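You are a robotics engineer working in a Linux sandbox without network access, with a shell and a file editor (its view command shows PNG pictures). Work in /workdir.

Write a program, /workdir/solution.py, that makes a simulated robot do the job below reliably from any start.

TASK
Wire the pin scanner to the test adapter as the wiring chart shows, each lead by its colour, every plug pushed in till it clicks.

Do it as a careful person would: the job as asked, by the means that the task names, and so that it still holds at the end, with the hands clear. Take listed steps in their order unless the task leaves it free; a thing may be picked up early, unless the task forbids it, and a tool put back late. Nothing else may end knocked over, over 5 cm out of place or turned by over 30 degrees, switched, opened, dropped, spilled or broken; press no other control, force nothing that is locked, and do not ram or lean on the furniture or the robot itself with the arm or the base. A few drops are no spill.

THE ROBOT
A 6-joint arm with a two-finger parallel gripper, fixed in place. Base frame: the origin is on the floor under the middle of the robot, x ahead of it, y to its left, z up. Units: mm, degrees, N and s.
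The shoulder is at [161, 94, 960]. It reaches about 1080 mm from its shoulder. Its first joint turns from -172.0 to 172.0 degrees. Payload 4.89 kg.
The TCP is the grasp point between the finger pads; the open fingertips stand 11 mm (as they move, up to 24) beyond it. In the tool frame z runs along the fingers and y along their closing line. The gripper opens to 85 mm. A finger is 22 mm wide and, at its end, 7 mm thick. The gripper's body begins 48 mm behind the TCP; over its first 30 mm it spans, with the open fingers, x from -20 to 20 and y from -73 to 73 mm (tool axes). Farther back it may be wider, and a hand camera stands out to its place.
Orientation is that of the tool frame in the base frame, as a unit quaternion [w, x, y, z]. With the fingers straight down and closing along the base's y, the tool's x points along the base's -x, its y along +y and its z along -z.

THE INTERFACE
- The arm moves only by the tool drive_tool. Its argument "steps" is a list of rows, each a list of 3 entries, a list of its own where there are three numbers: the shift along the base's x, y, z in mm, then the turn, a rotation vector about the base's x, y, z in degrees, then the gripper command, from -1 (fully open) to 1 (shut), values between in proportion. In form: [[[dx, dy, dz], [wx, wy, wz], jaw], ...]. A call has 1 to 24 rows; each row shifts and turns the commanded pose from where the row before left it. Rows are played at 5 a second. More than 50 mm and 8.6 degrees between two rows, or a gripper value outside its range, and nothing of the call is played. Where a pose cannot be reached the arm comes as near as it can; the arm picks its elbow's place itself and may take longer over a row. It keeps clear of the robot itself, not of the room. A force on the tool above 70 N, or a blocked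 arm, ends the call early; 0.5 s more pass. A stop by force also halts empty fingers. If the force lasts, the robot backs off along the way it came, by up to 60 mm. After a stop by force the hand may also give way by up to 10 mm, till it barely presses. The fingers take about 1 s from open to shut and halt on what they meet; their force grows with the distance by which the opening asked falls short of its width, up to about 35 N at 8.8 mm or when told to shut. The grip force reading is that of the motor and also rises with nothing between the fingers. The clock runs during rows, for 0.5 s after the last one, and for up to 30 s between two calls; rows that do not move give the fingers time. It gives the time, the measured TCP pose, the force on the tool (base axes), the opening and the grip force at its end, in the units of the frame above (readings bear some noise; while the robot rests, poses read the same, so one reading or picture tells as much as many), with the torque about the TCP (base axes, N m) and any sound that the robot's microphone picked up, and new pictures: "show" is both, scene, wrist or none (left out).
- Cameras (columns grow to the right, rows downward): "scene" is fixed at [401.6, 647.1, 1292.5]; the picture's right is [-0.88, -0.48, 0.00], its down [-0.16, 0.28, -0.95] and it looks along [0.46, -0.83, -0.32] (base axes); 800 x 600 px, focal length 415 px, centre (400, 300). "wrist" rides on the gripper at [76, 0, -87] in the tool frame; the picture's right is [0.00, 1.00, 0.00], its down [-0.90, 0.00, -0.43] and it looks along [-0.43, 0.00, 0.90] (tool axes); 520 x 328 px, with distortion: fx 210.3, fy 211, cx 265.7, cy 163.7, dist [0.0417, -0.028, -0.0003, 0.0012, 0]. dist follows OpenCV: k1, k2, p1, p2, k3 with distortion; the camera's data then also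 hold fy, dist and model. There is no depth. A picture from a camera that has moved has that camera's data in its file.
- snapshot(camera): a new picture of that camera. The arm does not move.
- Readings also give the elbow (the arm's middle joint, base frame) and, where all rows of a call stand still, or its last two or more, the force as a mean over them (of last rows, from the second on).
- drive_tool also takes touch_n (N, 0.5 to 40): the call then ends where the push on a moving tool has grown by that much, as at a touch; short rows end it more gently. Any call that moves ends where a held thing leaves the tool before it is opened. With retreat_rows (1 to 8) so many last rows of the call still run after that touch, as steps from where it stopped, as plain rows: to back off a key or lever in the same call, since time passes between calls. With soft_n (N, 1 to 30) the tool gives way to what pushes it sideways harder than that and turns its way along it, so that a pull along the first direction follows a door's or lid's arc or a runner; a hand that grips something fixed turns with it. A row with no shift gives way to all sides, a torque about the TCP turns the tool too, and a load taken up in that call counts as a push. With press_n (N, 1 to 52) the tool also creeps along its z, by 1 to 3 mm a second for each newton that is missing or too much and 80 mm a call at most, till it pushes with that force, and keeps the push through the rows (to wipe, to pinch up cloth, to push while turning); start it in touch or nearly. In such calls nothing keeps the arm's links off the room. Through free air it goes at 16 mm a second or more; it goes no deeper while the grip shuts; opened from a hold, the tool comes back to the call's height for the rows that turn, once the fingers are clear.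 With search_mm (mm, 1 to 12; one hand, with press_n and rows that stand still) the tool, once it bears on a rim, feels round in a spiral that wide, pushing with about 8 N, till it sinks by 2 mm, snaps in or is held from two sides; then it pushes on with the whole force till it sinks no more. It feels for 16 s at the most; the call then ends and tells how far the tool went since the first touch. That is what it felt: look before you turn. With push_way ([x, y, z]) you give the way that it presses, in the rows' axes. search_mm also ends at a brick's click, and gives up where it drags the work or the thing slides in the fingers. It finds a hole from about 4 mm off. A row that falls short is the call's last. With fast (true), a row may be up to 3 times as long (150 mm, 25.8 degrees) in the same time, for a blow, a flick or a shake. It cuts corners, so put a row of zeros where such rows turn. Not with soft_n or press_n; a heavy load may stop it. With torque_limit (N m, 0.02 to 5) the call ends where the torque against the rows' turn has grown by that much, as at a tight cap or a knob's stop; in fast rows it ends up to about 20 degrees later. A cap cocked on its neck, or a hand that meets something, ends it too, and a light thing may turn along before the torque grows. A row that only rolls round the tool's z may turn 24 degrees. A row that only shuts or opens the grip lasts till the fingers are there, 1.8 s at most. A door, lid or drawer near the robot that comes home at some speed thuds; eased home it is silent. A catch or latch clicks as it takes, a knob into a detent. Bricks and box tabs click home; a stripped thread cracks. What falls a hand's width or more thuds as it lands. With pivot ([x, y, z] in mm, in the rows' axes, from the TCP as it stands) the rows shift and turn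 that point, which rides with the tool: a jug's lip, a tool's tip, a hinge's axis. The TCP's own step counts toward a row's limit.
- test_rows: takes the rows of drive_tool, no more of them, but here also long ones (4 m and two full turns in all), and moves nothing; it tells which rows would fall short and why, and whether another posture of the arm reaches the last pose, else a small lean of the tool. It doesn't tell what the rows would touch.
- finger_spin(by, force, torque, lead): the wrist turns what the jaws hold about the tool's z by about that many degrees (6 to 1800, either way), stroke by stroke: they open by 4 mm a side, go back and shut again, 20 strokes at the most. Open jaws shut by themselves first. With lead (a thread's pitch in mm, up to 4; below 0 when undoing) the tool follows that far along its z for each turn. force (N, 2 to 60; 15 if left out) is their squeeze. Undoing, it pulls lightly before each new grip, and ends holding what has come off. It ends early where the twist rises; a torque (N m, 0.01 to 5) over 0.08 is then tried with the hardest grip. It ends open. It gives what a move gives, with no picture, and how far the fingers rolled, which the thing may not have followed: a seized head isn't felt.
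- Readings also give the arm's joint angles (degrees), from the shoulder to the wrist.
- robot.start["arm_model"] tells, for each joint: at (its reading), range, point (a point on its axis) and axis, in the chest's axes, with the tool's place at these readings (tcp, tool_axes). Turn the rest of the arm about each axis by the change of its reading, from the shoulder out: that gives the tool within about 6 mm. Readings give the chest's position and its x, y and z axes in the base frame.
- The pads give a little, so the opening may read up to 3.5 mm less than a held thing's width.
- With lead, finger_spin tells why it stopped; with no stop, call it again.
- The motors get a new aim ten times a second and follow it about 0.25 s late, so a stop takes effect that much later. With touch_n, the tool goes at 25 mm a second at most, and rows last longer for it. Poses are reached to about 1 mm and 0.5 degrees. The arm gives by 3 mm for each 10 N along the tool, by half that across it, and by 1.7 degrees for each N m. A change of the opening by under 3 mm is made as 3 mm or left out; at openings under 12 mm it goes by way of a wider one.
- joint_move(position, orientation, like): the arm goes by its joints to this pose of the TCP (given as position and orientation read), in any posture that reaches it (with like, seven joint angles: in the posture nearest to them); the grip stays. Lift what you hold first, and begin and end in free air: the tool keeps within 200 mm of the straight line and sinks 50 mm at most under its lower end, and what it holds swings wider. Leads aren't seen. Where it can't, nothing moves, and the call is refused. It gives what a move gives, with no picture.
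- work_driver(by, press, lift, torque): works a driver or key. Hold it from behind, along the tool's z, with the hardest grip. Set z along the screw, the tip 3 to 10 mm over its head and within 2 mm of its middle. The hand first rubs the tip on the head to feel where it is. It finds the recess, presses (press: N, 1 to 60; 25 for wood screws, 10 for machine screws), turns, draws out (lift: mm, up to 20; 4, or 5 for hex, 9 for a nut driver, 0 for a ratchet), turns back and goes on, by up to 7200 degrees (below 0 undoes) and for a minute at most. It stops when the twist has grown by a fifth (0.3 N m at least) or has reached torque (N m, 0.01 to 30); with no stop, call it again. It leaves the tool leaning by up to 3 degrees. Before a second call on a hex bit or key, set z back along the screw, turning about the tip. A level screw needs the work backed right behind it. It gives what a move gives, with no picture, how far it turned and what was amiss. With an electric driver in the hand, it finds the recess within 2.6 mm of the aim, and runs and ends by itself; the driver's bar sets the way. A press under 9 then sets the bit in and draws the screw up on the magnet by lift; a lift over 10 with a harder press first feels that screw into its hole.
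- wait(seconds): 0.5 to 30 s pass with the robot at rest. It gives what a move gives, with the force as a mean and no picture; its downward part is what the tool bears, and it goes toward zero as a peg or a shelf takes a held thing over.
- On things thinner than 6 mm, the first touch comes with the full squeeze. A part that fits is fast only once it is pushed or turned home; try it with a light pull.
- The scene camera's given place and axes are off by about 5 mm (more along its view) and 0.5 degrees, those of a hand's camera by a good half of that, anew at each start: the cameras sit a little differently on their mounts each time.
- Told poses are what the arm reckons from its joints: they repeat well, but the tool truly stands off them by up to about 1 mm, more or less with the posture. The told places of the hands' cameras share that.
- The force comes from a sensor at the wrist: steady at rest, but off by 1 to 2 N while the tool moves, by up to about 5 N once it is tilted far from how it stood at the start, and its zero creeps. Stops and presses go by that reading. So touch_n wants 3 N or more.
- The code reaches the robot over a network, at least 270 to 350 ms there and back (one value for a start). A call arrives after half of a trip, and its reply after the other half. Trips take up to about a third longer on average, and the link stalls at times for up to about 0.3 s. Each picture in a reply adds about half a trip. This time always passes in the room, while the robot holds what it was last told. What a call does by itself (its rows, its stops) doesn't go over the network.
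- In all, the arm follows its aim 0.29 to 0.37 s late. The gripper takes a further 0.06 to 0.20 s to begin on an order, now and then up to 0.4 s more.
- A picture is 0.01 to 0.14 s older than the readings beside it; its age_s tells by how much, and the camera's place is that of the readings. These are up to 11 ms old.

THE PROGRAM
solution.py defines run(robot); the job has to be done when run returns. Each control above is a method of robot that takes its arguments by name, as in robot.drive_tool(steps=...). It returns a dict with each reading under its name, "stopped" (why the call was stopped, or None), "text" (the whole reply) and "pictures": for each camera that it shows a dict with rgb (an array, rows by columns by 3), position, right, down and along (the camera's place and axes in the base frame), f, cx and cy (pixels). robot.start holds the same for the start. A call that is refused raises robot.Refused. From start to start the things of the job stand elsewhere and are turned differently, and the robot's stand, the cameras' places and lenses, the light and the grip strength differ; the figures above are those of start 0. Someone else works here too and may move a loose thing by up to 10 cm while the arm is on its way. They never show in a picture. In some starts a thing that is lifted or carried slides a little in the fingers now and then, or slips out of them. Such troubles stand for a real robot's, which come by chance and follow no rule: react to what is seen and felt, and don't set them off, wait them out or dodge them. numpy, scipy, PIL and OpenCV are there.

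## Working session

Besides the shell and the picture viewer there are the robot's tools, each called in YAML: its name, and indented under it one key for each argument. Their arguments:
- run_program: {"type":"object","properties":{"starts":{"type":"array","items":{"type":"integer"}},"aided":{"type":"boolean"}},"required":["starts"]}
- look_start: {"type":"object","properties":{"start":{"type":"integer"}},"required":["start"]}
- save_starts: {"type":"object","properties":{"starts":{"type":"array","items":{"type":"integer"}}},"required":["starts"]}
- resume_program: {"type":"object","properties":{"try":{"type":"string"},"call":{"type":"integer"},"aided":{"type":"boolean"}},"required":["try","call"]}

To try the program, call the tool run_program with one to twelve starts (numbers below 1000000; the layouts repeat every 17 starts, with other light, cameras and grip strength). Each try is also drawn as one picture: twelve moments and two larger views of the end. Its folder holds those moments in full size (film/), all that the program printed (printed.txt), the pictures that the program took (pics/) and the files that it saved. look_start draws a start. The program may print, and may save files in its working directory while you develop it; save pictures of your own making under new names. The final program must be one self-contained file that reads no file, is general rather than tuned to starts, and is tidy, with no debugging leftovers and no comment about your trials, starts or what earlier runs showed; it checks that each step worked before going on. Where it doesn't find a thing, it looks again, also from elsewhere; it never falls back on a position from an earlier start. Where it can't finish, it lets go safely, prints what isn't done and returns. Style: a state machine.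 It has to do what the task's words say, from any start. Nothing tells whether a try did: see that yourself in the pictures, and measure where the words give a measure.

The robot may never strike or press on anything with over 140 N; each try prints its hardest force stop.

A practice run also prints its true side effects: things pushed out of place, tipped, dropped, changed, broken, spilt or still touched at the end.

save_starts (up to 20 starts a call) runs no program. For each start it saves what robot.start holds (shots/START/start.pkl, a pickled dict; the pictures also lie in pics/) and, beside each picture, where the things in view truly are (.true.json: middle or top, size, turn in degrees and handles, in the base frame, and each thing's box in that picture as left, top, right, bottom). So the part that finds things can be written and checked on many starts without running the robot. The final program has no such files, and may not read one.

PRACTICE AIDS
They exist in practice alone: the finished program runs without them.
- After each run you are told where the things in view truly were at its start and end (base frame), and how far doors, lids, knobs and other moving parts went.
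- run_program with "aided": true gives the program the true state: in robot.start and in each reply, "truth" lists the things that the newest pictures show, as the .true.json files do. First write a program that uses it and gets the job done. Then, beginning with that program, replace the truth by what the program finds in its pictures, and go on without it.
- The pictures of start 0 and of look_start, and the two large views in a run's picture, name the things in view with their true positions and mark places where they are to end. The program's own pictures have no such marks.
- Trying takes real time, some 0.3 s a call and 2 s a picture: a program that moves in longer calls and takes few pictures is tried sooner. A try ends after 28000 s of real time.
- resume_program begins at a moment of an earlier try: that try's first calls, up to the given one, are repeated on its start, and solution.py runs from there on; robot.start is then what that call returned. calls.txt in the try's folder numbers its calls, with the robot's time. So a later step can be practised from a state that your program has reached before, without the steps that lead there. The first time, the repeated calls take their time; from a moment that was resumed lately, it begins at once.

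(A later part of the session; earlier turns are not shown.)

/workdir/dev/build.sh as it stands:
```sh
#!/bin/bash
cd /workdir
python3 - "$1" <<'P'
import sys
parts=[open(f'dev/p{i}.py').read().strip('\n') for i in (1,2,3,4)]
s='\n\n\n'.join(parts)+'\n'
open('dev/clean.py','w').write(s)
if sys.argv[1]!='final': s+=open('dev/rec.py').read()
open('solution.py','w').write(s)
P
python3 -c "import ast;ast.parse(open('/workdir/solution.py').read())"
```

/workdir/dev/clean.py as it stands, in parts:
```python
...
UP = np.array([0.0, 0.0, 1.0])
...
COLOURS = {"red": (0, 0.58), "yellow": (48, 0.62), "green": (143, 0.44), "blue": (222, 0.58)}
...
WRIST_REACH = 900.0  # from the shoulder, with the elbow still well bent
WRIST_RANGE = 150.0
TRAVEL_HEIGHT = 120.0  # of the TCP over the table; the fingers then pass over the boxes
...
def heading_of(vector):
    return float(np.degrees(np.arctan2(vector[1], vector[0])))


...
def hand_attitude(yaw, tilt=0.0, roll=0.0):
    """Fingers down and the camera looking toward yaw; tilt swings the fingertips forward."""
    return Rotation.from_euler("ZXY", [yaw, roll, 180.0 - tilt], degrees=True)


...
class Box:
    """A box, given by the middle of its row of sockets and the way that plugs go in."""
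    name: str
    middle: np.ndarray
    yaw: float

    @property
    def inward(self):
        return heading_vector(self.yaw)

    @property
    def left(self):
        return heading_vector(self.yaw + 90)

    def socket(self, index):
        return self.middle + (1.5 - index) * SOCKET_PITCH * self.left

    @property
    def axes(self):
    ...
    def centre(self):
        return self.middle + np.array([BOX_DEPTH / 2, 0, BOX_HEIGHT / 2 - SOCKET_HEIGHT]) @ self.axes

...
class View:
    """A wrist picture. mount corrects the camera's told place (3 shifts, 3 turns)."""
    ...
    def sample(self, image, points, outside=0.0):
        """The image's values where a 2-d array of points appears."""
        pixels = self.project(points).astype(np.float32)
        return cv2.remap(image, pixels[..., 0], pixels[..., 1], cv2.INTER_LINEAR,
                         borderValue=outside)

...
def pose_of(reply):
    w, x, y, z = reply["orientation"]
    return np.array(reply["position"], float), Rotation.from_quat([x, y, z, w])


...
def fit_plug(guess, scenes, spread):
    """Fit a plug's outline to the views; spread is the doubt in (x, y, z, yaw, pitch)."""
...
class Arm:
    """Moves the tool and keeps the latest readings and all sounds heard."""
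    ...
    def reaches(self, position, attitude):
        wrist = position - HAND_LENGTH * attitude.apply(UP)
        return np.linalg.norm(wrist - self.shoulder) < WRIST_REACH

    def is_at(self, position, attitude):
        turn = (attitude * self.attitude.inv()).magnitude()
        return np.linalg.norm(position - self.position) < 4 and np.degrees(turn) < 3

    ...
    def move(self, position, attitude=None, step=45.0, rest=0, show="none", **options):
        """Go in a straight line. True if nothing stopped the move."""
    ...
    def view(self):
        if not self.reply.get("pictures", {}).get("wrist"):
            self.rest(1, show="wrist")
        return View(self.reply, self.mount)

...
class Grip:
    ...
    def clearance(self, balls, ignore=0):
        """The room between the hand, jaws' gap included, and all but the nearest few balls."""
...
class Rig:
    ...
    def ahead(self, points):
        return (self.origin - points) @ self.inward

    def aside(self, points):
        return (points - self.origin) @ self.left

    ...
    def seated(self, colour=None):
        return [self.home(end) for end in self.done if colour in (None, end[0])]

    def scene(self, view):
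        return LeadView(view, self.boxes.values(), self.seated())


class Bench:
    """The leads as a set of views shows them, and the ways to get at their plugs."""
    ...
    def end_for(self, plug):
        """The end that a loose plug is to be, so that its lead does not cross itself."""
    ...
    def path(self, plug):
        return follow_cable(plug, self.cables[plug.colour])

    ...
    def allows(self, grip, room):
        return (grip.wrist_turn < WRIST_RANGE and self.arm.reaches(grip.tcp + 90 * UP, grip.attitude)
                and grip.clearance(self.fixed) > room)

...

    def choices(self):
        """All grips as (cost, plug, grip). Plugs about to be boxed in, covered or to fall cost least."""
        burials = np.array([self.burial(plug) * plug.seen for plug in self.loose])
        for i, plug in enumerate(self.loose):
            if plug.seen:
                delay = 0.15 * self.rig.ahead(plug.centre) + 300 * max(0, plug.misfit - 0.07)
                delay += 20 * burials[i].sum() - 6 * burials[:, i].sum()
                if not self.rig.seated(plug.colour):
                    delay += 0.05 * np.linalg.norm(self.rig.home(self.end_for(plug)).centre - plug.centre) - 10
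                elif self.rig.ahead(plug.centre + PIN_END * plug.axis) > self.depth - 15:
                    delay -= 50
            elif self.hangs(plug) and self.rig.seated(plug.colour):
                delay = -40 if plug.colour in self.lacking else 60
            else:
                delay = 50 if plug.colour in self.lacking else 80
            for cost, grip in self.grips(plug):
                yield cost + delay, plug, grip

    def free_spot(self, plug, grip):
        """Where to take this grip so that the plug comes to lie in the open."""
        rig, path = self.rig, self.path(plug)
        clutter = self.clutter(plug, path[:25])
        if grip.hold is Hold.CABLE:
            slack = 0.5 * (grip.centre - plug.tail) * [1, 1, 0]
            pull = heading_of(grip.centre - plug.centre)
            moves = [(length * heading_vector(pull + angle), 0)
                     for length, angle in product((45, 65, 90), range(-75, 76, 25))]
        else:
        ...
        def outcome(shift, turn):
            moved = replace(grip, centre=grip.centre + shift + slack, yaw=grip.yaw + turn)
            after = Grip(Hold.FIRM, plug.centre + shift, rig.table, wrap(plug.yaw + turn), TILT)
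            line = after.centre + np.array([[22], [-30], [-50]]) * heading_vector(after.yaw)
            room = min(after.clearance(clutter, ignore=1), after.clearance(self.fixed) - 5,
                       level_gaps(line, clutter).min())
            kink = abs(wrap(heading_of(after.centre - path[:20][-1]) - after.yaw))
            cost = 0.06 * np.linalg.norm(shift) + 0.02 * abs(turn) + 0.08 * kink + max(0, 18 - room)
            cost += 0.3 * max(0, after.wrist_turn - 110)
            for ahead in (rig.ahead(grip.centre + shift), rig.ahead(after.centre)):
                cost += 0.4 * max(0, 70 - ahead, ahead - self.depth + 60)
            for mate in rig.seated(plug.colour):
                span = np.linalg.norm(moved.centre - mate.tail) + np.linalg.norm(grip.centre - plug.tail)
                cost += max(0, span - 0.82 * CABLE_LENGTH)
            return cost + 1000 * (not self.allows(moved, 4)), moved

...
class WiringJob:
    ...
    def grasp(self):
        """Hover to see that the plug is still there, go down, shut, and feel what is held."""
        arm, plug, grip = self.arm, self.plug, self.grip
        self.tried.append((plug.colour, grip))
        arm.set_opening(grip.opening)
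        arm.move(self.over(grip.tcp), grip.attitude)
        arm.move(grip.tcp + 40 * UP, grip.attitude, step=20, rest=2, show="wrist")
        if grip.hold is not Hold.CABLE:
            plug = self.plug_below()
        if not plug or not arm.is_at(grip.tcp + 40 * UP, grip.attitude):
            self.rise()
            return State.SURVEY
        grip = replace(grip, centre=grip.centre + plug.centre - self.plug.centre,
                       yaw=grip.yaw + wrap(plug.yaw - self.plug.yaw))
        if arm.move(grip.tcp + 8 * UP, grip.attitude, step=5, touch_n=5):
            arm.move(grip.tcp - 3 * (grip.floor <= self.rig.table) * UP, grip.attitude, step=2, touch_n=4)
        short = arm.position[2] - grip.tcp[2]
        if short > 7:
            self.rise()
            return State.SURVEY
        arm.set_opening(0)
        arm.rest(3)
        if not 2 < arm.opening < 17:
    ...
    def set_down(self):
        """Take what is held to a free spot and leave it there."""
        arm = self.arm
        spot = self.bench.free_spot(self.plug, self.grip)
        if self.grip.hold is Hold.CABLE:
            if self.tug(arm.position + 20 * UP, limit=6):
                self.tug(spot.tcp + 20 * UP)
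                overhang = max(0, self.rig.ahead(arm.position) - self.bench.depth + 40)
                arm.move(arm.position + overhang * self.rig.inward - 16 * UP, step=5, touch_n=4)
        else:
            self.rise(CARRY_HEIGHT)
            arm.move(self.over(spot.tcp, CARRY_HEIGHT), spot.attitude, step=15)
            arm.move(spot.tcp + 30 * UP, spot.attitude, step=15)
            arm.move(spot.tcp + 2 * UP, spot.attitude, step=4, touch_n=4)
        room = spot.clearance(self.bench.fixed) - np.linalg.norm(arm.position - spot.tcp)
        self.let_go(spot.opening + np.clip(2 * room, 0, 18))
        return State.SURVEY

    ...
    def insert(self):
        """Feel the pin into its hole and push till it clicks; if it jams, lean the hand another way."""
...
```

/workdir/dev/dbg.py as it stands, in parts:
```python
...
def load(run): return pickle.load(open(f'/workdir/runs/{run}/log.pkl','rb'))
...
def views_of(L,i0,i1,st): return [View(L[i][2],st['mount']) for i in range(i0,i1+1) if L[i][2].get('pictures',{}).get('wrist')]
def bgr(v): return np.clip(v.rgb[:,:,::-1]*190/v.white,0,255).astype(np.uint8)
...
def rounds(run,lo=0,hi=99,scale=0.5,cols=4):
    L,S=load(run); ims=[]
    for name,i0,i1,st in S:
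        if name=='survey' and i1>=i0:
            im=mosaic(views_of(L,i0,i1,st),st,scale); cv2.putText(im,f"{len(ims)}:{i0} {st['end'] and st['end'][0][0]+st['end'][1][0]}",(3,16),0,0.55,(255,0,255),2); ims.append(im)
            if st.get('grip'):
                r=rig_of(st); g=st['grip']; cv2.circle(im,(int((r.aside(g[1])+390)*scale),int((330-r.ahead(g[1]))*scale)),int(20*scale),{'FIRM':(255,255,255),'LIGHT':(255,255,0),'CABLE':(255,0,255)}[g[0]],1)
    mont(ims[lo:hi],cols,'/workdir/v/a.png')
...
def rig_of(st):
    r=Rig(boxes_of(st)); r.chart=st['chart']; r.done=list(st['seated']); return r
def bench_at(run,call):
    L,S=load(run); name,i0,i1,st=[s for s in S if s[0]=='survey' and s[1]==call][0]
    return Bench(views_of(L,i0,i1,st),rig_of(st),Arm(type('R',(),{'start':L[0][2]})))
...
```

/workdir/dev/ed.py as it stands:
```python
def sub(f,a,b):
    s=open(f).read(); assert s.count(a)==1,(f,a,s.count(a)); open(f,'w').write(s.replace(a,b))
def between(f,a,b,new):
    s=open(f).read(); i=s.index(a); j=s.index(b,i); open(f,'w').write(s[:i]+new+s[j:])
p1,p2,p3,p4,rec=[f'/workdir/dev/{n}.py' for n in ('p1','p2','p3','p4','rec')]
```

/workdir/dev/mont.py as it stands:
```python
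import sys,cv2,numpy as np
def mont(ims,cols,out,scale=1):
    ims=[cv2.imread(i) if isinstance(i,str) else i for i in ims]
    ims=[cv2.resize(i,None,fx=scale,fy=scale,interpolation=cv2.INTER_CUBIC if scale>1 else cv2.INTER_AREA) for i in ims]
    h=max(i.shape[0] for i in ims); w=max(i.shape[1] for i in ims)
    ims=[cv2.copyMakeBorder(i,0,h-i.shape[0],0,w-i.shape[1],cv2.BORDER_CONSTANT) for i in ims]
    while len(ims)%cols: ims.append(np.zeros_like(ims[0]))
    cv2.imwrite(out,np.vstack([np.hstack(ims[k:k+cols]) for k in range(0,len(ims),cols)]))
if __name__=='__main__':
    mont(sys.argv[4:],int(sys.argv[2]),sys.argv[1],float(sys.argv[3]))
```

run_program:
  starts: [29,30,31,32,33,34,35,36,37,38,39,40]

```text
start 29: the program ran to its end; ended at 830 s after 301 calls; force stops 0; side effects: none; picture: runs/015_start29/film.png
truly, at the start (base frame, mm): red lead middle [718.0, -218.0, 743.0]; red plug middle [681.0, -76.0, 747.0], turned 159.0 degrees; red plug middle [753.0, -76.0, 747.0], turned 41.0 degrees; blue lead middle [792.0, 203.0, 743.0]; blue plug middle [778.0, 56.0, 747.0], turned 14.0 degrees; blue plug middle [849.0, 68.0, 747.0], turned 176.0 degrees; yellow lead middle [867.0, -269.0, 743.0]; yellow plug middle [792.0, -152.0, 747.0], turned 34.0 degrees; yellow plug middle [856.0, -119.0, 747.0], turned 33.0 degrees; green lead middle [732.0, 288.0, 744.0]; green plug middle [753.0, 140.0, 747.0], turned -166.0 degrees; green plug middle [820.0, 173.0, 747.0], turned -161.0 degrees
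truly, at the end (base frame, mm): red lead middle [776.0, 2.0, 767.0]; red plug middle [883.0, 177.0, 785.0], turned 100.0 degrees; red plug middle [883.0, -172.0, 785.0], turned 89.0 degrees; blue lead middle [753.0, 17.0, 758.0]; blue plug middle [883.0, -82.0, 785.0], turned 87.0 degrees; blue plug middle [883.0, 132.0, 785.0], turned 90.0 degrees; yellow lead middle [766.0, -60.0, 762.0]; yellow plug middle [883.0, 87.0, 785.0], turned -119.0 degrees; yellow plug middle [883.0, -217.0, 785.0], turned -89.0 degrees; green lead middle [754.0, -12.0, 760.0]; green plug middle [883.0, -128.0, 785.0], turned -84.0 degrees; green plug middle [883.0, 43.0, 785.0], turned -84.0 degrees
All plugs have clicked home.
yL y b gC gC g r b yC yC y r gC gL g Pya Pbs Pgs Pra Pba check8 t=830

start 30: the program ran to its end; ended at 674 s after 235 calls; force stops 0; side effects: none; picture: runs/015_start30/film.png
truly, at the start (base frame, mm): red lead middle [696.0, -390.0, 743.0]; red plug middle [619.0, -264.0, 747.0], turned 22.0 degrees; red plug middle [687.0, -245.0, 747.0], turned -164.0 degrees; blue lead middle [782.0, 30.0, 743.0]; blue plug middle [735.0, -101.0, 747.0], turned -11.0 degrees; blue plug middle [804.0, -119.0, 747.0], turned 161.0 degrees; yellow lead middle [773.0, -347.0, 743.0]; yellow plug middle [749.0, -203.0, 747.0], turned 3.0 degrees; yellow plug middle [820.0, -208.0, 747.0], turned 169.0 degrees; green lead middle [634.0, 120.0, 743.0]; green plug middle [638.0, -27.0, 747.0], turned 37.0 degrees; green plug middle [707.0, -7.0, 747.0], turned -169.0 degrees
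truly, at the end (base frame, mm): red lead middle [765.0, -151.0, 774.0]; red plug middle [833.0, -322.0, 785.0], turned 89.0 degrees; red plug middle [833.0, 28.0, 785.0], turned 92.0 degrees; blue lead middle [704.0, -132.0, 754.0]; blue plug middle [833.0, -232.0, 785.0], turned 99.0 degrees; blue plug middle [833.0, -18.0, 784.0], turned -149.0 degrees; yellow lead middle [734.0, -193.0, 769.0]; yellow plug middle [833.0, -63.0, 785.0], turned 89.0 degrees; yellow plug middle [833.0, -367.0, 785.0], turned 88.0 degrees; green lead middle [698.0, -183.0, 761.0]; green plug middle [833.0, -278.0, 785.0], turned -79.0 degrees; green plug middle [833.0, -107.0, 785.0], turned -93.0 degrees
All plugs have clicked home.
yL-miss yL-miss yC y bL b b g y r rC-haul rL r g check8 t=674

start 31: the program ran to its end; ended at 510 s after 193 calls; force stops 0; side effects: none; picture: runs/015_start31/film.png
truly, at the start (base frame, mm): red lead middle [572.0, -407.0, 729.0]; red plug middle [605.0, -266.0, 747.0], turned -29.0 degrees; red plug middle [668.0, -303.0, 747.0], turned -31.0 degrees; blue lead middle [750.0, 28.0, 743.0]; blue plug middle [736.0, -118.0, 747.0], turned -33.0 degrees; blue plug middle [806.0, -107.0, 747.0], turned 49.0 degrees; yellow lead middle [711.0, -340.0, 743.0]; yellow plug middle [737.0, -195.0, 747.0], turned -4.0 degrees; yellow plug middle [802.0, -225.0, 747.0], turned -7.0 degrees; green lead middle [708.0, -25.0, 743.0]; green plug middle [614.0, -135.0, 747.0], turned -27.0 degrees; green plug middle [676.0, -169.0, 747.0], turned -25.0 degrees
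truly, at the end (base frame, mm): red lead middle [726.0, -149.0, 766.0]; red plug middle [833.0, 27.0, 785.0], turned -92.0 degrees; red plug middle [833.0, -322.0, 785.0], turned -90.0 degrees; blue lead middle [708.0, -150.0, 762.0]; blue plug middle [833.0, -233.0, 786.0], turned 69.0 degrees; blue plug middle [833.0, -18.0, 785.0], turned 92.0 degrees; yellow lead middle [715.0, -215.0, 762.0]; yellow plug middle [833.0, -63.0, 785.0], turned -91.0 degrees; yellow plug middle [833.0, -367.0, 785.0], turned 94.0 degrees; green lead middle [698.0, -189.0, 760.0]; green plug middle [833.0, -277.0, 785.0], turned 90.0 degrees; green plug middle [833.0, -108.0, 785.0], turned 106.0 degrees
All plugs have clicked home.
b y r g y r g bC bC bL b check8 t=510

start 32: the program ran to its end; ended at 546 s after 195 calls; force stops 0; side effects: none; picture: runs/015_start32/film.png
truly, at the start (base frame, mm): red lead middle [739.0, -297.0, 745.0]; red plug middle [675.0, -170.0, 747.0], turned -179.0 degrees; red plug middle [740.0, -148.0, 747.0], turned -27.0 degrees; blue lead middle [781.0, 187.0, 743.0]; blue plug middle [773.0, 41.0, 747.0], turned 15.0 degrees; blue plug middle [843.0, 54.0, 747.0], turned 178.0 degrees; yellow lead middle [773.0, -277.0, 743.0]; yellow plug middle [802.0, -133.0, 747.0], turned 155.0 degrees; yellow plug middle [867.0, -167.0, 747.0], turned 158.0 degrees; green lead middle [737.0, 77.0, 743.0]; green plug middle [737.0, -36.0, 747.0], turned -6.0 degrees; green plug middle [805.0, -58.0, 747.0], turned 158.0 degrees
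truly, at the end (base frame, mm): red lead middle [779.0, -109.0, 767.0]; red plug middle [883.0, 78.0, 785.0], turned -91.0 degrees; red plug middle [883.0, -273.0, 785.0], turned -86.0 degrees; blue lead middle [752.0, -78.0, 760.0]; blue plug middle [883.0, -182.0, 785.0], turned 84.0 degrees; blue plug middle [883.0, 32.0, 785.0], turned 98.0 degrees; yellow lead middle [771.0, -165.0, 764.0]; yellow plug middle [883.0, -13.0, 786.0], turned -108.0 degrees; yellow plug middle [883.0, -318.0, 785.0], turned 90.0 degrees; green lead middle [752.0, -160.0, 759.0]; green plug middle [883.0, -228.0, 785.0], turned 81.0 degrees; green plug middle [883.0, -57.0, 785.0], turned -78.0 degrees
All plugs have clicked home.
g yL y b r b g yL y rC r check8 t=546

start 33: the program ran to its end; ended at 844 s after 296 calls; force stops 0; side effects: none; picture: runs/015_start33/film.png
truly, at the start (base frame, mm): red lead middle [693.0, -351.0, 744.0]; red plug middle [674.0, -205.0, 747.0], turned 1.0 degrees; red plug middle [746.0, -215.0, 747.0], turned -159.0 degrees; blue lead middle [769.0, 176.0, 743.0]; blue plug middle [781.0, 30.0, 747.0], turned 30.0 degrees; blue plug middle [849.0, 53.0, 747.0], turned -173.0 degrees; yellow lead middle [704.0, -256.0, 743.0]; yellow plug middle [758.0, -119.0, 747.0], turned -16.0 degrees; yellow plug middle [816.0, -162.0, 747.0], turned -16.0 degrees; green lead middle [781.0, 108.0, 745.0]; green plug middle [719.0, -9.0, 747.0], turned -19.0 degrees; green plug middle [782.0, -43.0, 747.0], turned 150.0 degrees
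truly, at the end (base frame, mm): red lead middle [788.0, -57.0, 771.0]; red plug middle [883.0, 127.0, 786.0], turned -116.0 degrees; red plug middle [883.0, -222.0, 785.0], turned -88.0 degrees; blue lead middle [752.0, -28.0, 759.0]; blue plug middle [883.0, -132.0, 785.0], turned -77.0 degrees; blue plug middle [883.0, 82.0, 785.0], turned 88.0 degrees; yellow lead middle [765.0, -114.0, 761.0]; yellow plug middle [883.0, 37.0, 785.0], turned -89.0 degrees; yellow plug middle [883.0, -267.0, 785.0], turned -24.0 degrees; green lead middle [760.0, -134.0, 765.0]; green plug middle [883.0, -177.0, 785.0], turned 91.0 degrees; green plug middle [883.0, -7.0, 785.0], turned 97.0 degrees
All plugs have clicked home.
b y g g b rC r yC y rC-haul rC-haul rL rL-miss rL r Pgs Pga Pra check8 t=843

start 34: the program ran to its end; ended at 509 s after 180 calls; force stops 0; side effects: none; picture: runs/015_start34/film.png
truly, at the start (base frame, mm): red lead middle [723.0, -420.0, 743.0]; red plug middle [680.0, -280.0, 747.0], turned 162.0 degrees; red plug middle [752.0, -276.0, 747.0], turned 42.0 degrees; blue lead middle [839.0, 87.0, 743.0]; blue plug middle [777.0, -45.0, 747.0], turned -5.0 degrees; blue plug middle [848.0, -59.0, 747.0], turned 157.0 degrees; yellow lead middle [813.0, -384.0, 743.0]; yellow plug middle [788.0, -239.0, 747.0], turned 10.0 degrees; yellow plug middle [860.0, -245.0, 747.0], turned 8.0 degrees; green lead middle [668.0, -20.0, 743.0]; green plug middle [665.0, -167.0, 747.0], turned 29.0 degrees; green plug middle [734.0, -151.0, 747.0], turned -172.0 degrees
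truly, at the end (base frame, mm): red lead middle [777.0, -206.0, 767.0]; red plug middle [883.0, -23.0, 785.0], turned 137.0 degrees; red plug middle [883.0, -373.0, 785.0], turned -144.0 degrees; blue lead middle [752.0, -172.0, 760.0]; blue plug middle [883.0, -283.0, 785.0], turned -81.0 degrees; blue plug middle [883.0, -68.0, 785.0], turned 89.0 degrees; yellow lead middle [770.0, -257.0, 763.0]; yellow plug middle [883.0, -113.0, 785.0], turned 141.0 degrees; yellow plug middle [883.0, -418.0, 785.0], turned 101.0 degrees; green lead middle [748.0, -241.0, 759.0]; green plug middle [883.0, -328.0, 785.0], turned -87.0 degrees; green plug middle [883.0, -158.0, 785.0], turned -83.0 degrees
All plugs have clicked home.
b yL y g y r g b rC r check8 t=509

start 35: the program ran to its end; ended at 660 s after 230 calls; force stops 0; side effects: none; picture: runs/015_start35/film.png
truly, at the start (base frame, mm): red lead middle [774.0, -212.0, 743.0]; red plug middle [749.0, -68.0, 747.0], turned 144.0 degrees; red plug middle [821.0, -73.0, 747.0], turned 42.0 degrees; blue lead middle [792.0, 290.0, 743.0]; blue plug middle [765.0, 146.0, 747.0], turned 8.0 degrees; blue plug middle [836.0, 150.0, 747.0], turned 171.0 degrees; yellow lead middle [817.0, -252.0, 744.0]; yellow plug middle [783.0, -109.0, 747.0], turned 180.0 degrees; yellow plug middle [855.0, -111.0, 747.0], turned 178.0 degrees; green lead middle [730.0, 217.0, 743.0]; green plug middle [698.0, 110.0, 747.0], turned -25.0 degrees; green plug middle [756.0, 67.0, 747.0], turned 139.0 degrees
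truly, at the end (base frame, mm): red lead middle [777.0, 2.0, 764.0]; red plug middle [883.0, 177.0, 786.0], turned 122.0 degrees; red plug middle [883.0, -172.0, 785.0], turned 87.0 degrees; blue lead middle [752.0, 31.0, 760.0]; blue plug middle [883.0, -82.0, 785.0], turned -84.0 degrees; blue plug middle [883.0, 133.0, 785.0], turned 175.0 degrees; yellow lead middle [765.0, -64.0, 761.0]; yellow plug middle [883.0, 87.0, 785.0], turned -87.0 degrees; yellow plug middle [883.0, -217.0, 785.0], turned 91.0 degrees; green lead middle [750.0, -57.0, 757.0]; green plug middle [883.0, -127.0, 784.0], turned 98.0 degrees; green plug middle [883.0, 43.0, 785.0], turned -95.0 degrees
All plugs have clicked home.
y2 b r g y r gL gL gL gC gL g2 b check8 t=660

start 36: the program ran to its end; ended at 583 s after 210 calls; force stops 0; side effects: none; picture: runs/015_start36/film.png
truly, at the start (base frame, mm): red lead middle [578.0, -435.0, 743.0]; red plug middle [588.0, -289.0, 747.0], turned -9.0 degrees; red plug middle [653.0, -310.0, 747.0], turned 157.0 degrees; blue lead middle [739.0, 56.0, 743.0]; blue plug middle [698.0, -77.0, 747.0], turned -9.0 degrees; blue plug middle [768.0, -92.0, 747.0], turned 163.0 degrees; yellow lead middle [657.0, -354.0, 743.0]; yellow plug middle [658.0, -209.0, 747.0], turned 45.0 degrees; yellow plug middle [730.0, -224.0, 747.0], turned 13.0 degrees; green lead middle [552.0, 38.0, 742.0]; green plug middle [551.0, -109.0, 747.0], turned -167.0 degrees; green plug middle [621.0, -91.0, 747.0], turned -168.0 degrees
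truly, at the end (base frame, mm): red lead middle [676.0, -149.0, 766.0]; red plug middle [783.0, 27.0, 785.0], turned -91.0 degrees; red plug middle [783.0, -322.0, 785.0], turned -94.0 degrees; blue lead middle [652.0, -131.0, 762.0]; blue plug middle [783.0, -232.0, 786.0], turned -51.0 degrees; blue plug middle [783.0, -17.0, 785.0], turned -73.0 degrees; yellow lead middle [665.0, -215.0, 762.0]; yellow plug middle [783.0, -63.0, 786.0], turned -133.0 degrees; yellow plug middle [783.0, -367.0, 785.0], turned 110.0 degrees; green lead middle [648.0, -186.0, 760.0]; green plug middle [783.0, -278.0, 786.0], turned -76.0 degrees; green plug middle [783.0, -108.0, 785.0], turned 25.0 degrees
All plugs have clicked home.
y bL b rL r g y rC r g bC b check8 t=583

start 37: the program ran to its end; ended at 517 s after 192 calls; force stops 0; side effects: none; picture: runs/015_start37/film.png
truly, at the start (base frame, mm): red lead middle [628.0, -386.0, 743.0]; red plug middle [592.0, -244.0, 747.0], turned 159.0 degrees; red plug middle [664.0, -244.0, 747.0], turned 41.0 degrees; blue lead middle [806.0, -16.0, 743.0]; blue plug middle [743.0, -134.0, 747.0], turned -25.0 degrees; blue plug middle [806.0, -168.0, 747.0], turned 147.0 degrees; yellow lead middle [744.0, -382.0, 743.0]; yellow plug middle [719.0, -238.0, 747.0], turned 9.0 degrees; yellow plug middle [791.0, -244.0, 747.0], turned 8.0 degrees; green lead middle [761.0, 83.0, 743.0]; green plug middle [710.0, -55.0, 747.0], turned 18.0 degrees; green plug middle [782.0, -62.0, 747.0], turned 167.0 degrees
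truly, at the end (base frame, mm): red lead middle [726.0, -148.0, 767.0]; red plug middle [833.0, 27.0, 785.0], turned -89.0 degrees; red plug middle [833.0, -322.0, 785.0], turned 91.0 degrees; blue lead middle [704.0, -135.0, 759.0]; blue plug middle [833.0, -233.0, 785.0], turned 73.0 degrees; blue plug middle [833.0, -17.0, 784.0], turned -119.0 degrees; yellow lead middle [716.0, -216.0, 760.0]; yellow plug middle [833.0, -63.0, 785.0], turned -103.0 degrees; yellow plug middle [833.0, -367.0, 785.0], turned 74.0 degrees; green lead middle [698.0, -196.0, 760.0]; green plug middle [833.0, -277.0, 785.0], turned -87.0 degrees; green plug middle [833.0, -108.0, 785.0], turned -23.0 degrees
All plugs have clicked home.
y b r gC y g gC g bC b r check8 t=517

start 38: the program ran to its end; ended at 583 s after 200 calls; force stops 0; side effects: none; picture: runs/015_start38/film.png
truly, at the start (base frame, mm): red lead middle [683.0, -222.0, 743.0]; red plug middle [613.0, -93.0, 747.0], turned 173.0 degrees; red plug middle [682.0, -75.0, 747.0], turned 55.0 degrees; blue lead middle [813.0, 203.0, 743.0]; blue plug middle [737.0, 89.0, 747.0], turned -27.0 degrees; blue plug middle [798.0, 52.0, 747.0], turned 143.0 degrees; yellow lead middle [796.0, -199.0, 743.0]; yellow plug middle [742.0, -63.0, 747.0], turned 21.0 degrees; yellow plug middle [813.0, -53.0, 747.0], turned 20.0 degrees; green lead middle [618.0, 151.0, 743.0]; green plug middle [617.0, 5.0, 747.0], turned 31.0 degrees; green plug middle [687.0, 22.0, 747.0], turned -171.0 degrees
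truly, at the end (base frame, mm): red lead middle [728.0, -4.0, 764.0]; red plug middle [833.0, 178.0, 785.0], turned -139.0 degrees; red plug middle [833.0, -172.0, 785.0], turned 122.0 degrees; blue lead middle [702.0, 20.0, 762.0]; blue plug middle [833.0, -83.0, 786.0], turned -61.0 degrees; blue plug middle [833.0, 133.0, 785.0], turned -72.0 degrees; yellow lead middle [722.0, -53.0, 760.0]; yellow plug middle [833.0, 87.0, 785.0], turned -105.0 degrees; yellow plug middle [833.0, -217.0, 785.0], turned -102.0 degrees; green lead middle [699.0, -33.0, 759.0]; green plug middle [833.0, -128.0, 785.0], turned -86.0 degrees; green plug middle [833.0, 43.0, 785.0], turned -66.0 degrees
All plugs have clicked home.
bL b yL y g y r r g bC b check8 t=583

start 39: the program ran to its end; ended at 793 s after 271 calls; force stops 0; side effects: none; picture: runs/015_start39/film.png
truly, at the start (base frame, mm): red lead middle [558.0, -245.0, 744.0]; red plug middle [550.0, -101.0, 747.0], turned -152.0 degrees; red plug middle [618.0, -111.0, 747.0], turned -38.0 degrees; blue lead middle [722.0, 163.0, 743.0]; blue plug middle [690.0, 23.0, 747.0], turned 1.0 degrees; blue plug middle [761.0, 20.0, 747.0], turned 177.0 degrees; yellow lead middle [570.0, -184.0, 743.0]; yellow plug middle [600.0, -42.0, 747.0], turned 149.0 degrees; yellow plug middle [667.0, -72.0, 747.0], turned 151.0 degrees; green lead middle [680.0, 301.0, 744.0]; green plug middle [578.0, 187.0, 747.0], turned -15.0 degrees; green plug middle [652.0, 163.0, 747.0], turned 169.0 degrees
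truly, at the end (base frame, mm): red lead middle [677.0, -7.0, 766.0]; red plug middle [783.0, 177.0, 785.0], turned -91.0 degrees; red plug middle [783.0, -172.0, 785.0], turned -88.0 degrees; blue lead middle [652.0, 28.0, 757.0]; blue plug middle [783.0, -82.0, 785.0], turned 103.0 degrees; blue plug middle [783.0, 132.0, 785.0], turned -100.0 degrees; yellow lead middle [672.0, -61.0, 766.0]; yellow plug middle [783.0, 87.0, 785.0], turned -94.0 degrees; yellow plug middle [783.0, -217.0, 785.0], turned 92.0 degrees; green lead middle [677.0, -46.0, 776.0]; green plug middle [783.0, -127.0, 785.0], turned -90.0 degrees; green plug middle [783.0, 43.0, 784.0], turned -168.0 degrees
All plugs have clicked home.
y bL b r g gL bL b gC-haul yC y gL-miss gC gC g r check8 t=792

start 40: the program ran to its end; ended at 506 s after 194 calls; force stops 0; side effects: none; picture: runs/015_start40/film.png
truly, at the start (base frame, mm): red lead middle [719.0, -443.0, 743.0]; red plug middle [657.0, -311.0, 747.0], turned 169.0 degrees; red plug middle [728.0, -297.0, 747.0], turned 52.0 degrees; blue lead middle [833.0, 70.0, 743.0]; blue plug middle [773.0, -63.0, 747.0], turned -4.0 degrees; blue plug middle [844.0, -76.0, 747.0], turned 158.0 degrees; yellow lead middle [847.0, -446.0, 743.0]; yellow plug middle [798.0, -308.0, 747.0], turned 19.0 degrees; yellow plug middle [870.0, -301.0, 747.0], turned 17.0 degrees; green lead middle [698.0, -4.0, 743.0]; green plug middle [669.0, -148.0, 747.0], turned 24.0 degrees; green plug middle [741.0, -144.0, 747.0], turned 178.0 degrees
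truly, at the end (base frame, mm): red lead middle [777.0, -205.0, 765.0]; red plug middle [883.0, -23.0, 785.0], turned 79.0 degrees; red plug middle [883.0, -373.0, 785.0], turned -161.0 degrees; blue lead middle [752.0, -174.0, 760.0]; blue plug middle [883.0, -283.0, 785.0], turned -89.0 degrees; blue plug middle [883.0, -68.0, 785.0], turned 92.0 degrees; yellow lead middle [771.0, -253.0, 762.0]; yellow plug middle [883.0, -113.0, 785.0], turned 88.0 degrees; yellow plug middle [883.0, -417.0, 785.0], turned 175.0 degrees; green lead middle [751.0, -221.0, 760.0]; green plug middle [883.0, -328.0, 785.0], turned -78.0 degrees; green plug middle [883.0, -157.0, 785.0], turned -94.0 degrees
All plugs have clicked home.
b yL y b g y rL r r gC g check8 t=506
```

```bash
cd /workdir; mkdir -p dev/good015; cp dev/p?.py dev/clean.py dev/good015/; cat > /tmp/a.py <<'E'
import sys; sys.path.insert(0,'/workdir/dev')
from dbg import *
out=[]
for run,lo,hi in (('015_start30',7,11),('015_start33',5,13),('015_start39',5,9),('015_start35',6,10)):
    rounds(run,lo,hi); out.append(cv2.imread('/workdir/v/a.png'))
cv2.imwrite('/workdir/v/a.png',np.vstack(out))
E
python3 /tmp/a.py; grep 'survey->G' runs/015_start35/trace.txt | sed -n 7,12p | cut -c1-190| sed 's/cpu [0-9.]* //; s/survey->GRASP//; s/ op .*//' | tr -s ' '; sed -n 3,8p runs/015_start30/trace.txt | cut -c1-150
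```

```text
342s [114-117] n=2 D278 green-adapter seen 1 at [664. 43. 746.] yaw -151 pitch 2 m 0.01 LIGHT d=0 roll 0
382s [129-132] n=2 D280 green-adapter seen 1 at [678. 58. 746.] yaw -150 pitch 2 m 0.01 LIGHT d=0 roll 0
422s [144-147] n=2 D280 green-adapter seen 1 at [681. 69. 746.] yaw -151 pitch 1 m 0.01 LIGHT d=0 roll 0
461s [159-162] n=2 D280 green-adapter seen 1 at [683. 71. 746.] yaw -149 pitch 1 m 0.01 CABLE d=33 roll 0.0
495s [173-176] n=2 D278 green-adapter seen 1 at [692. 115. 747.] yaw -149 pitch 1 m 0.01 LIGHT d=0 roll 0
534s [188-191] n=2 D278 green-adapter seen 1 at [683. 110. 747.] yaw -139 pitch 1 m 0.01 FIRM d=0 roll 0
39s [9-12] cpu 4.3 survey->GRASP n=8 D276 yellow-adapter seen 1 at [ 821. -209.  747.] yaw 81 pitch 0 m 0.02 LIGHT d=15 roll -18 op 20.0
51s [13-15] cpu 0.1 grasp->SURVEY w 19.1 z 93.0 inhand None
62s [16-19] cpu 4.5 survey->GRASP n=8 D278 yellow-adapter seen 1 at [ 821. -210.  747.] yaw 81 pitch -1 m 0.02 LIGHT d=15 roll -18 op 20.0
73s [20-22] cpu 0.1 grasp->SURVEY w 19.1 z 92.2 inhand None
83s [23-26] cpu 4.4 survey->GRASP n=8 D278 yellow-adapter seen 1 at [ 821. -210.  747.] yaw 81 pitch -0 m 0.02 CABLE d=213 roll 0.0 op 15.0
98s [27-31] cpu 0.0 grasp->SET_DOWN w 3.2 z 1.0 inhand None
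```

View /workdir/v/a.png

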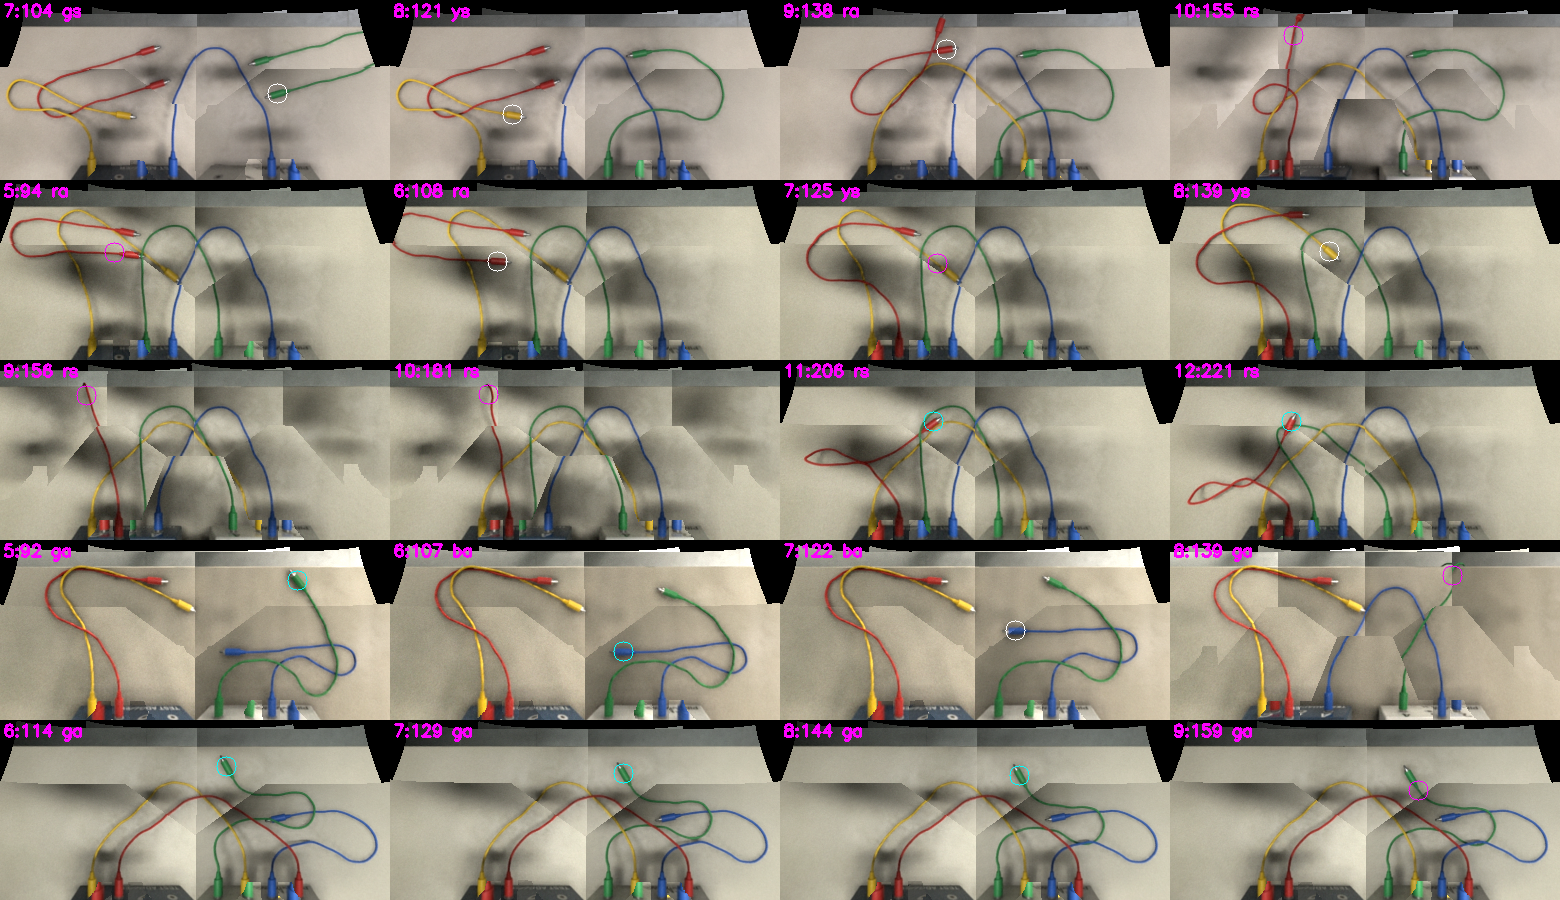

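```bash
cd /workdir; cat > /tmp/a.py <<'E'
import sys; sys.path.insert(0,'/workdir/dev')
from dbg import *
def over(b,plug):
    path=b.path(plug)
    if len(path)<2: return {}
    line=np.linspace(path[:-1],path[1:],8)
    return {c:[round(float((s.view.sample(s.tints[c]-s.tints[plug.colour],line)).max()),1) for s in b.scenes] for c in COLOURS if c!=plug.colour}
ims=[]
for run,call in (('015_start30',121),('015_start33',139),('015_start39',107)):
    b=bench_at(run,call); print(run)
    for p in b.loose: print('  ',p.colour,round(b.rig.ahead(p.centre)),round(b.rig.aside(p.centre)),len(b.path(p)),{c:v for c,v in over(b,p).items() if max(v)>0.1})
L,S=load('015_start35')
for i in range(122,129): print(i,L[i][2]['position'],round(heading_of(-pose_of(L[i][2])[1].as_matrix()[:,0])),L[i][2]['joint angles'])
print(L[0][2]['arm_model']['range'])
L,S=load('015_start30'); b=bench_at('015_start30',9); p=[p for p in b.loose if p.colour=='yellow' and p.centre[0]>800][0]; sc=b.rig.scene(View(L[14][2],S[0][3]['mount']))
print(p,fit_plug(p,[sc],np.array([4,4,.3,6,1])),L[14][2]['position'],L[14][2]['stopped'])
im=bgr(sc.view); im[sc.visible<0.5]//=2
L2,S2=load('015_start33')
mont([im,bgr(View(L2[139][2],np.zeros(6))),bgr(View(L2[140][2],np.zeros(6)))],3,'/workdir/v/b.png')
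E
python3 /tmp/a.py
```

```text
015_start30
   red 229 -95 40 {'yellow': [0.0, 0.0, 1.4, 1.4]}
   red 162 -76 40 {'yellow': [0.0, 0.0, 1.4, 1.4]}
   yellow 100 -145 40 {'red': [0.0, 1.4, 1.3, 1.3]}
   green 223 107 40 {}
015_start33
   red 261 -139 40 {}
   yellow 186 -70 40 {'red': [0.0, 1.5, 1.4, 0.0], 'green': [0.0, 0.2, 0.7, 0.0]}
015_start39
   red 249 -83 40 {'yellow': [0.0, 0.0, 1.4, 0.0]}
   yellow 200 -25 40 {'red': [0.0, 1.3, 1.4, 0.0]}
   green 224 168 40 {}
   blue 107 76 40 {'green': [1.4, 1.3, 0.0, 0.0]}
122 [663.8, 43.3, 767.5] 29 [-8.7, 34.3, 0.0, 106.0, 140.4, 90.1, -37.3]
123 [663.4, 43.6, 834.1] 29 [-8.7, 27.6, 0.0, 104.0, 131.6, 90.1, -37.3]
124 [690.2, 79.9, 834.1] 89 [-5.0, 30.9, 0.0, 98.4, 129.2, 89.9, -94.3]
125 [689.7, 80.8, 797.1] 89 [-4.9, 34.2, 0.0, 99.7, 133.8, 89.9, -94.2]
126 [690.0, 79.7, 769.3] 89 [-4.9, 36.9, 0.0, 100.7, 137.8, 90.2, -94.2]
127 [690.0, 79.7, 769.2] 89 [-4.9, 36.9, 0.0, 100.7, 137.8, 90.2, -93.7]
128 [689.6, 79.6, 859.6] 89 [-4.9, 28.6, 0.0, 97.6, 126.5, 90.2, -93.7]
[[-170.0, 170.0], [-95.0, 112.0], [0.0, 0.0], [2.0, 164.0], [-66.0, 273.0], [-170.0, 170.0], [-175.0, 175.0]]
Plug(colour='yellow', centre=array([ 820.87353318, -209.1587383 ,  746.83527656]), yaw=np.float64(81.1227575741836), pitch=np.float64(0.10463226894224358), misfit=0.015452843218584868, seen=True) None [811.5, -223.0, 808.5] None
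```

View /workdir/v/b.png

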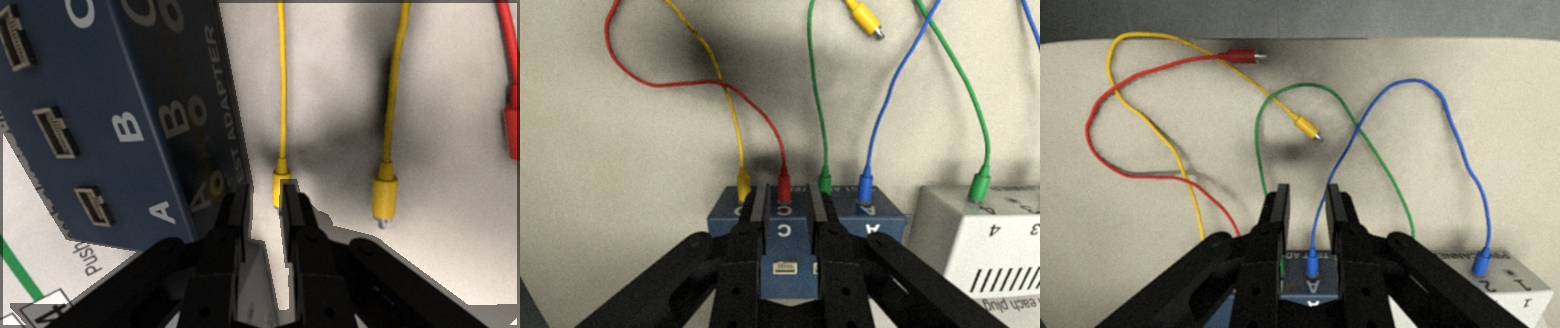

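```bash
cd /workdir/dev; python3 - <<'E'
from ed import *
sub(p4,'''    @property
    def wrist_turn(self):
        return abs(self.yaw - heading_of(self.centre))

''','')
sub(p3,'''    def is_at(self''','''    def wrist_turn(self, position, yaw):
        return abs(yaw - heading_of(position - self.shoulder))

    def is_at(self''')
sub(p1,"WRIST_RANGE = 150.0","WRIST_RANGE = 158.0")
sub(p4,'''        return (grip.wrist_turn < WRIST_RANGE and self.arm.reaches(grip.tcp + 90 * UP, grip.attitude)
                and grip.clearance(self.fixed) > room)''','''        return (self.arm.wrist_turn(grip.centre, grip.yaw) < WRIST_RANGE and abs(grip.yaw - self.rig.yaw) < 172
                and self.arm.reaches(grip.tcp + 90 * UP, grip.attitude) and grip.clearance(self.fixed) > room)''')
sub(p4,'''            cost += 0.3 * max(0, after.wrist_turn - 110)
''','''            cost += 0.3 * max(0, self.arm.wrist_turn(after.centre, after.yaw) - 115)
            cost += 0.3 * max(0, least - np.linalg.norm(shift))
''')
sub(p4,'''    def free_spot(self, plug, grip):
        """Where to take this grip so that the plug comes to lie in the open."""''','''    def free_spot(self, plug, grip, least):
        """Where to take this grip so that the plug lies in the open, at least so far from here."""''')
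sub(p4,'''        spot = self.bench.free_spot(self.plug, self.grip)
''','''        repeats = sum(colour == self.plug.colour and old.hold is self.grip.hold for colour, old in self.tried) - 1
        spot = self.bench.free_spot(self.plug, self.grip, min(65 * repeats, 120))
''')
sub(p4,'''    def choices(self):''','''    def underlies(self, plug):
        """For each loose plug, whether its lead lies on this plug's cable and may be flung off by it."""
        path = self.path(plug)
        if len(path) < 2 or not self.rig.seated(plug.colour):
            return [False] * len(self.loose)
        line = np.linspace(path[:-1], path[1:], 8)
        return [any(scene.view.sample(scene.tints[other.colour] - scene.tints[plug.colour], line).max() > 0.9
                    for scene in self.scenes) for other in self.loose]

    def choices(self):''')
sub(p4,'''        for i, plug in enumerate(self.loose):
''','''        under = np.array([np.multiply(self.underlies(plug), plug.seen) for plug in self.loose])
        for i, plug in enumerate(self.loose):
''')
sub(p4,'''                if not self.rig.seated(plug.colour):
                    delay +=''','''                delay += 25 * under[i].any() - 20 * under[:, i].any()
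                if not self.rig.seated(plug.colour):
                    delay +=''')
sub(p4,'''        arm.move(self.over(grip.tcp), grip.attitude)
        arm.move(grip.tcp + 40 * UP, grip.attitude, step=20, rest=2, show="wrist")
''','''        back = -hand_attitude(grip.yaw, 0, grip.roll).apply(UP)
        arm.move(self.over(grip.tcp + 40 * back), grip.attitude)
        arm.move(grip.tcp + 40 * back, grip.attitude, step=20, rest=2, show="wrist")
''')
sub(p4,"arm.is_at(grip.tcp + 40 * UP, grip.attitude)","arm.is_at(grip.tcp + 40 * back, grip.attitude)")
sub(p4,"arm.move(grip.tcp + 8 * UP, grip.attitude, step=5","arm.move(grip.tcp + 8 * back, grip.attitude, step=5")
E
cd ..; dev/build.sh; cat > dev/replay.py <<'E'
import sys; sys.path.insert(0,'/workdir/dev')
import os; os.environ['OMP_NUM_THREADS']='1'; os.environ['OPENBLAS_NUM_THREADS']='1'
from dbg import *
import glob
from multiprocessing import Pool
cv2.setNumThreads(1)
def job(run):
    L,S=load(run); out=[]; n=0; last=None
    for name,i0,i1,st in S:
        if name=='survey' and i1>=i0 and i0<230:
            b=Bench(views_of(L,i0,i1,st),rig_of(st),Arm(type('R',(),{'start':L[0][2]}))); n+=1
            c,p,g=min(b.choices(),key=lambda t:t[0]-10*(b.end_for(t[1])==last))
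            if g.hold.name!=st['grip'][0] or np.linalg.norm(g.centre-st['grip'][1])>20: out.append((i0,st['end'][0][0]+st['grip'][0][0],p.colour[0]+g.hold.name[0],round(c)))
        last=st['end']
    return run,n,out
with Pool(2) as P:
    for r in P.imap(job,[d[5:] for d in sorted(glob.glob(f'runs/{sys.argv[1]}*'))]): print(*r,flush=True)
E
timeout 570 python3 dev/replay.py 015
```

```text
015_start29 15 [(120, 'bF', 'gF', 25), (137, 'yC', 'rF', 42)]
015_start30 14 [(23, 'yC', 'yL', 0), (87, 'bF', 'rF', 16), (121, 'yF', 'rF', 13)]
015_start31 11 [(43, 'rF', 'gF', 10)]
015_start32 11 [(58, 'bF', 'rF', 1), (92, 'bF', 'yF', 24), (109, 'gF', 'yF', 31)]
015_start33 14 [(60, 'gF', 'rC', 18), (77, 'bF', 'rC', 20), (125, 'yC', 'rF', 45)]
015_start34 10 []
015_start35 13 [(63, 'gF', 'yF', 14), (97, 'rF', 'gF', 17), (114, 'gL', 'gF', 9), (129, 'gL', 'gF', 7), (144, 'gL', 'gF', 32), (159, 'gC', 'gF', 31)]
015_start36 12 []
015_start37 11 [(74, 'yF', 'gF', 26), (108, 'gC', 'rF', 39)]
015_start38 11 []
015_start39 14 [(26, 'bL', 'rF', -2), (41, 'bF', 'rF', -2), (107, 'bL', 'gF', 48), (163, 'yC', 'gL', 58), (201, 'gC', 'gL', 45)]
015_start40 11 []
```

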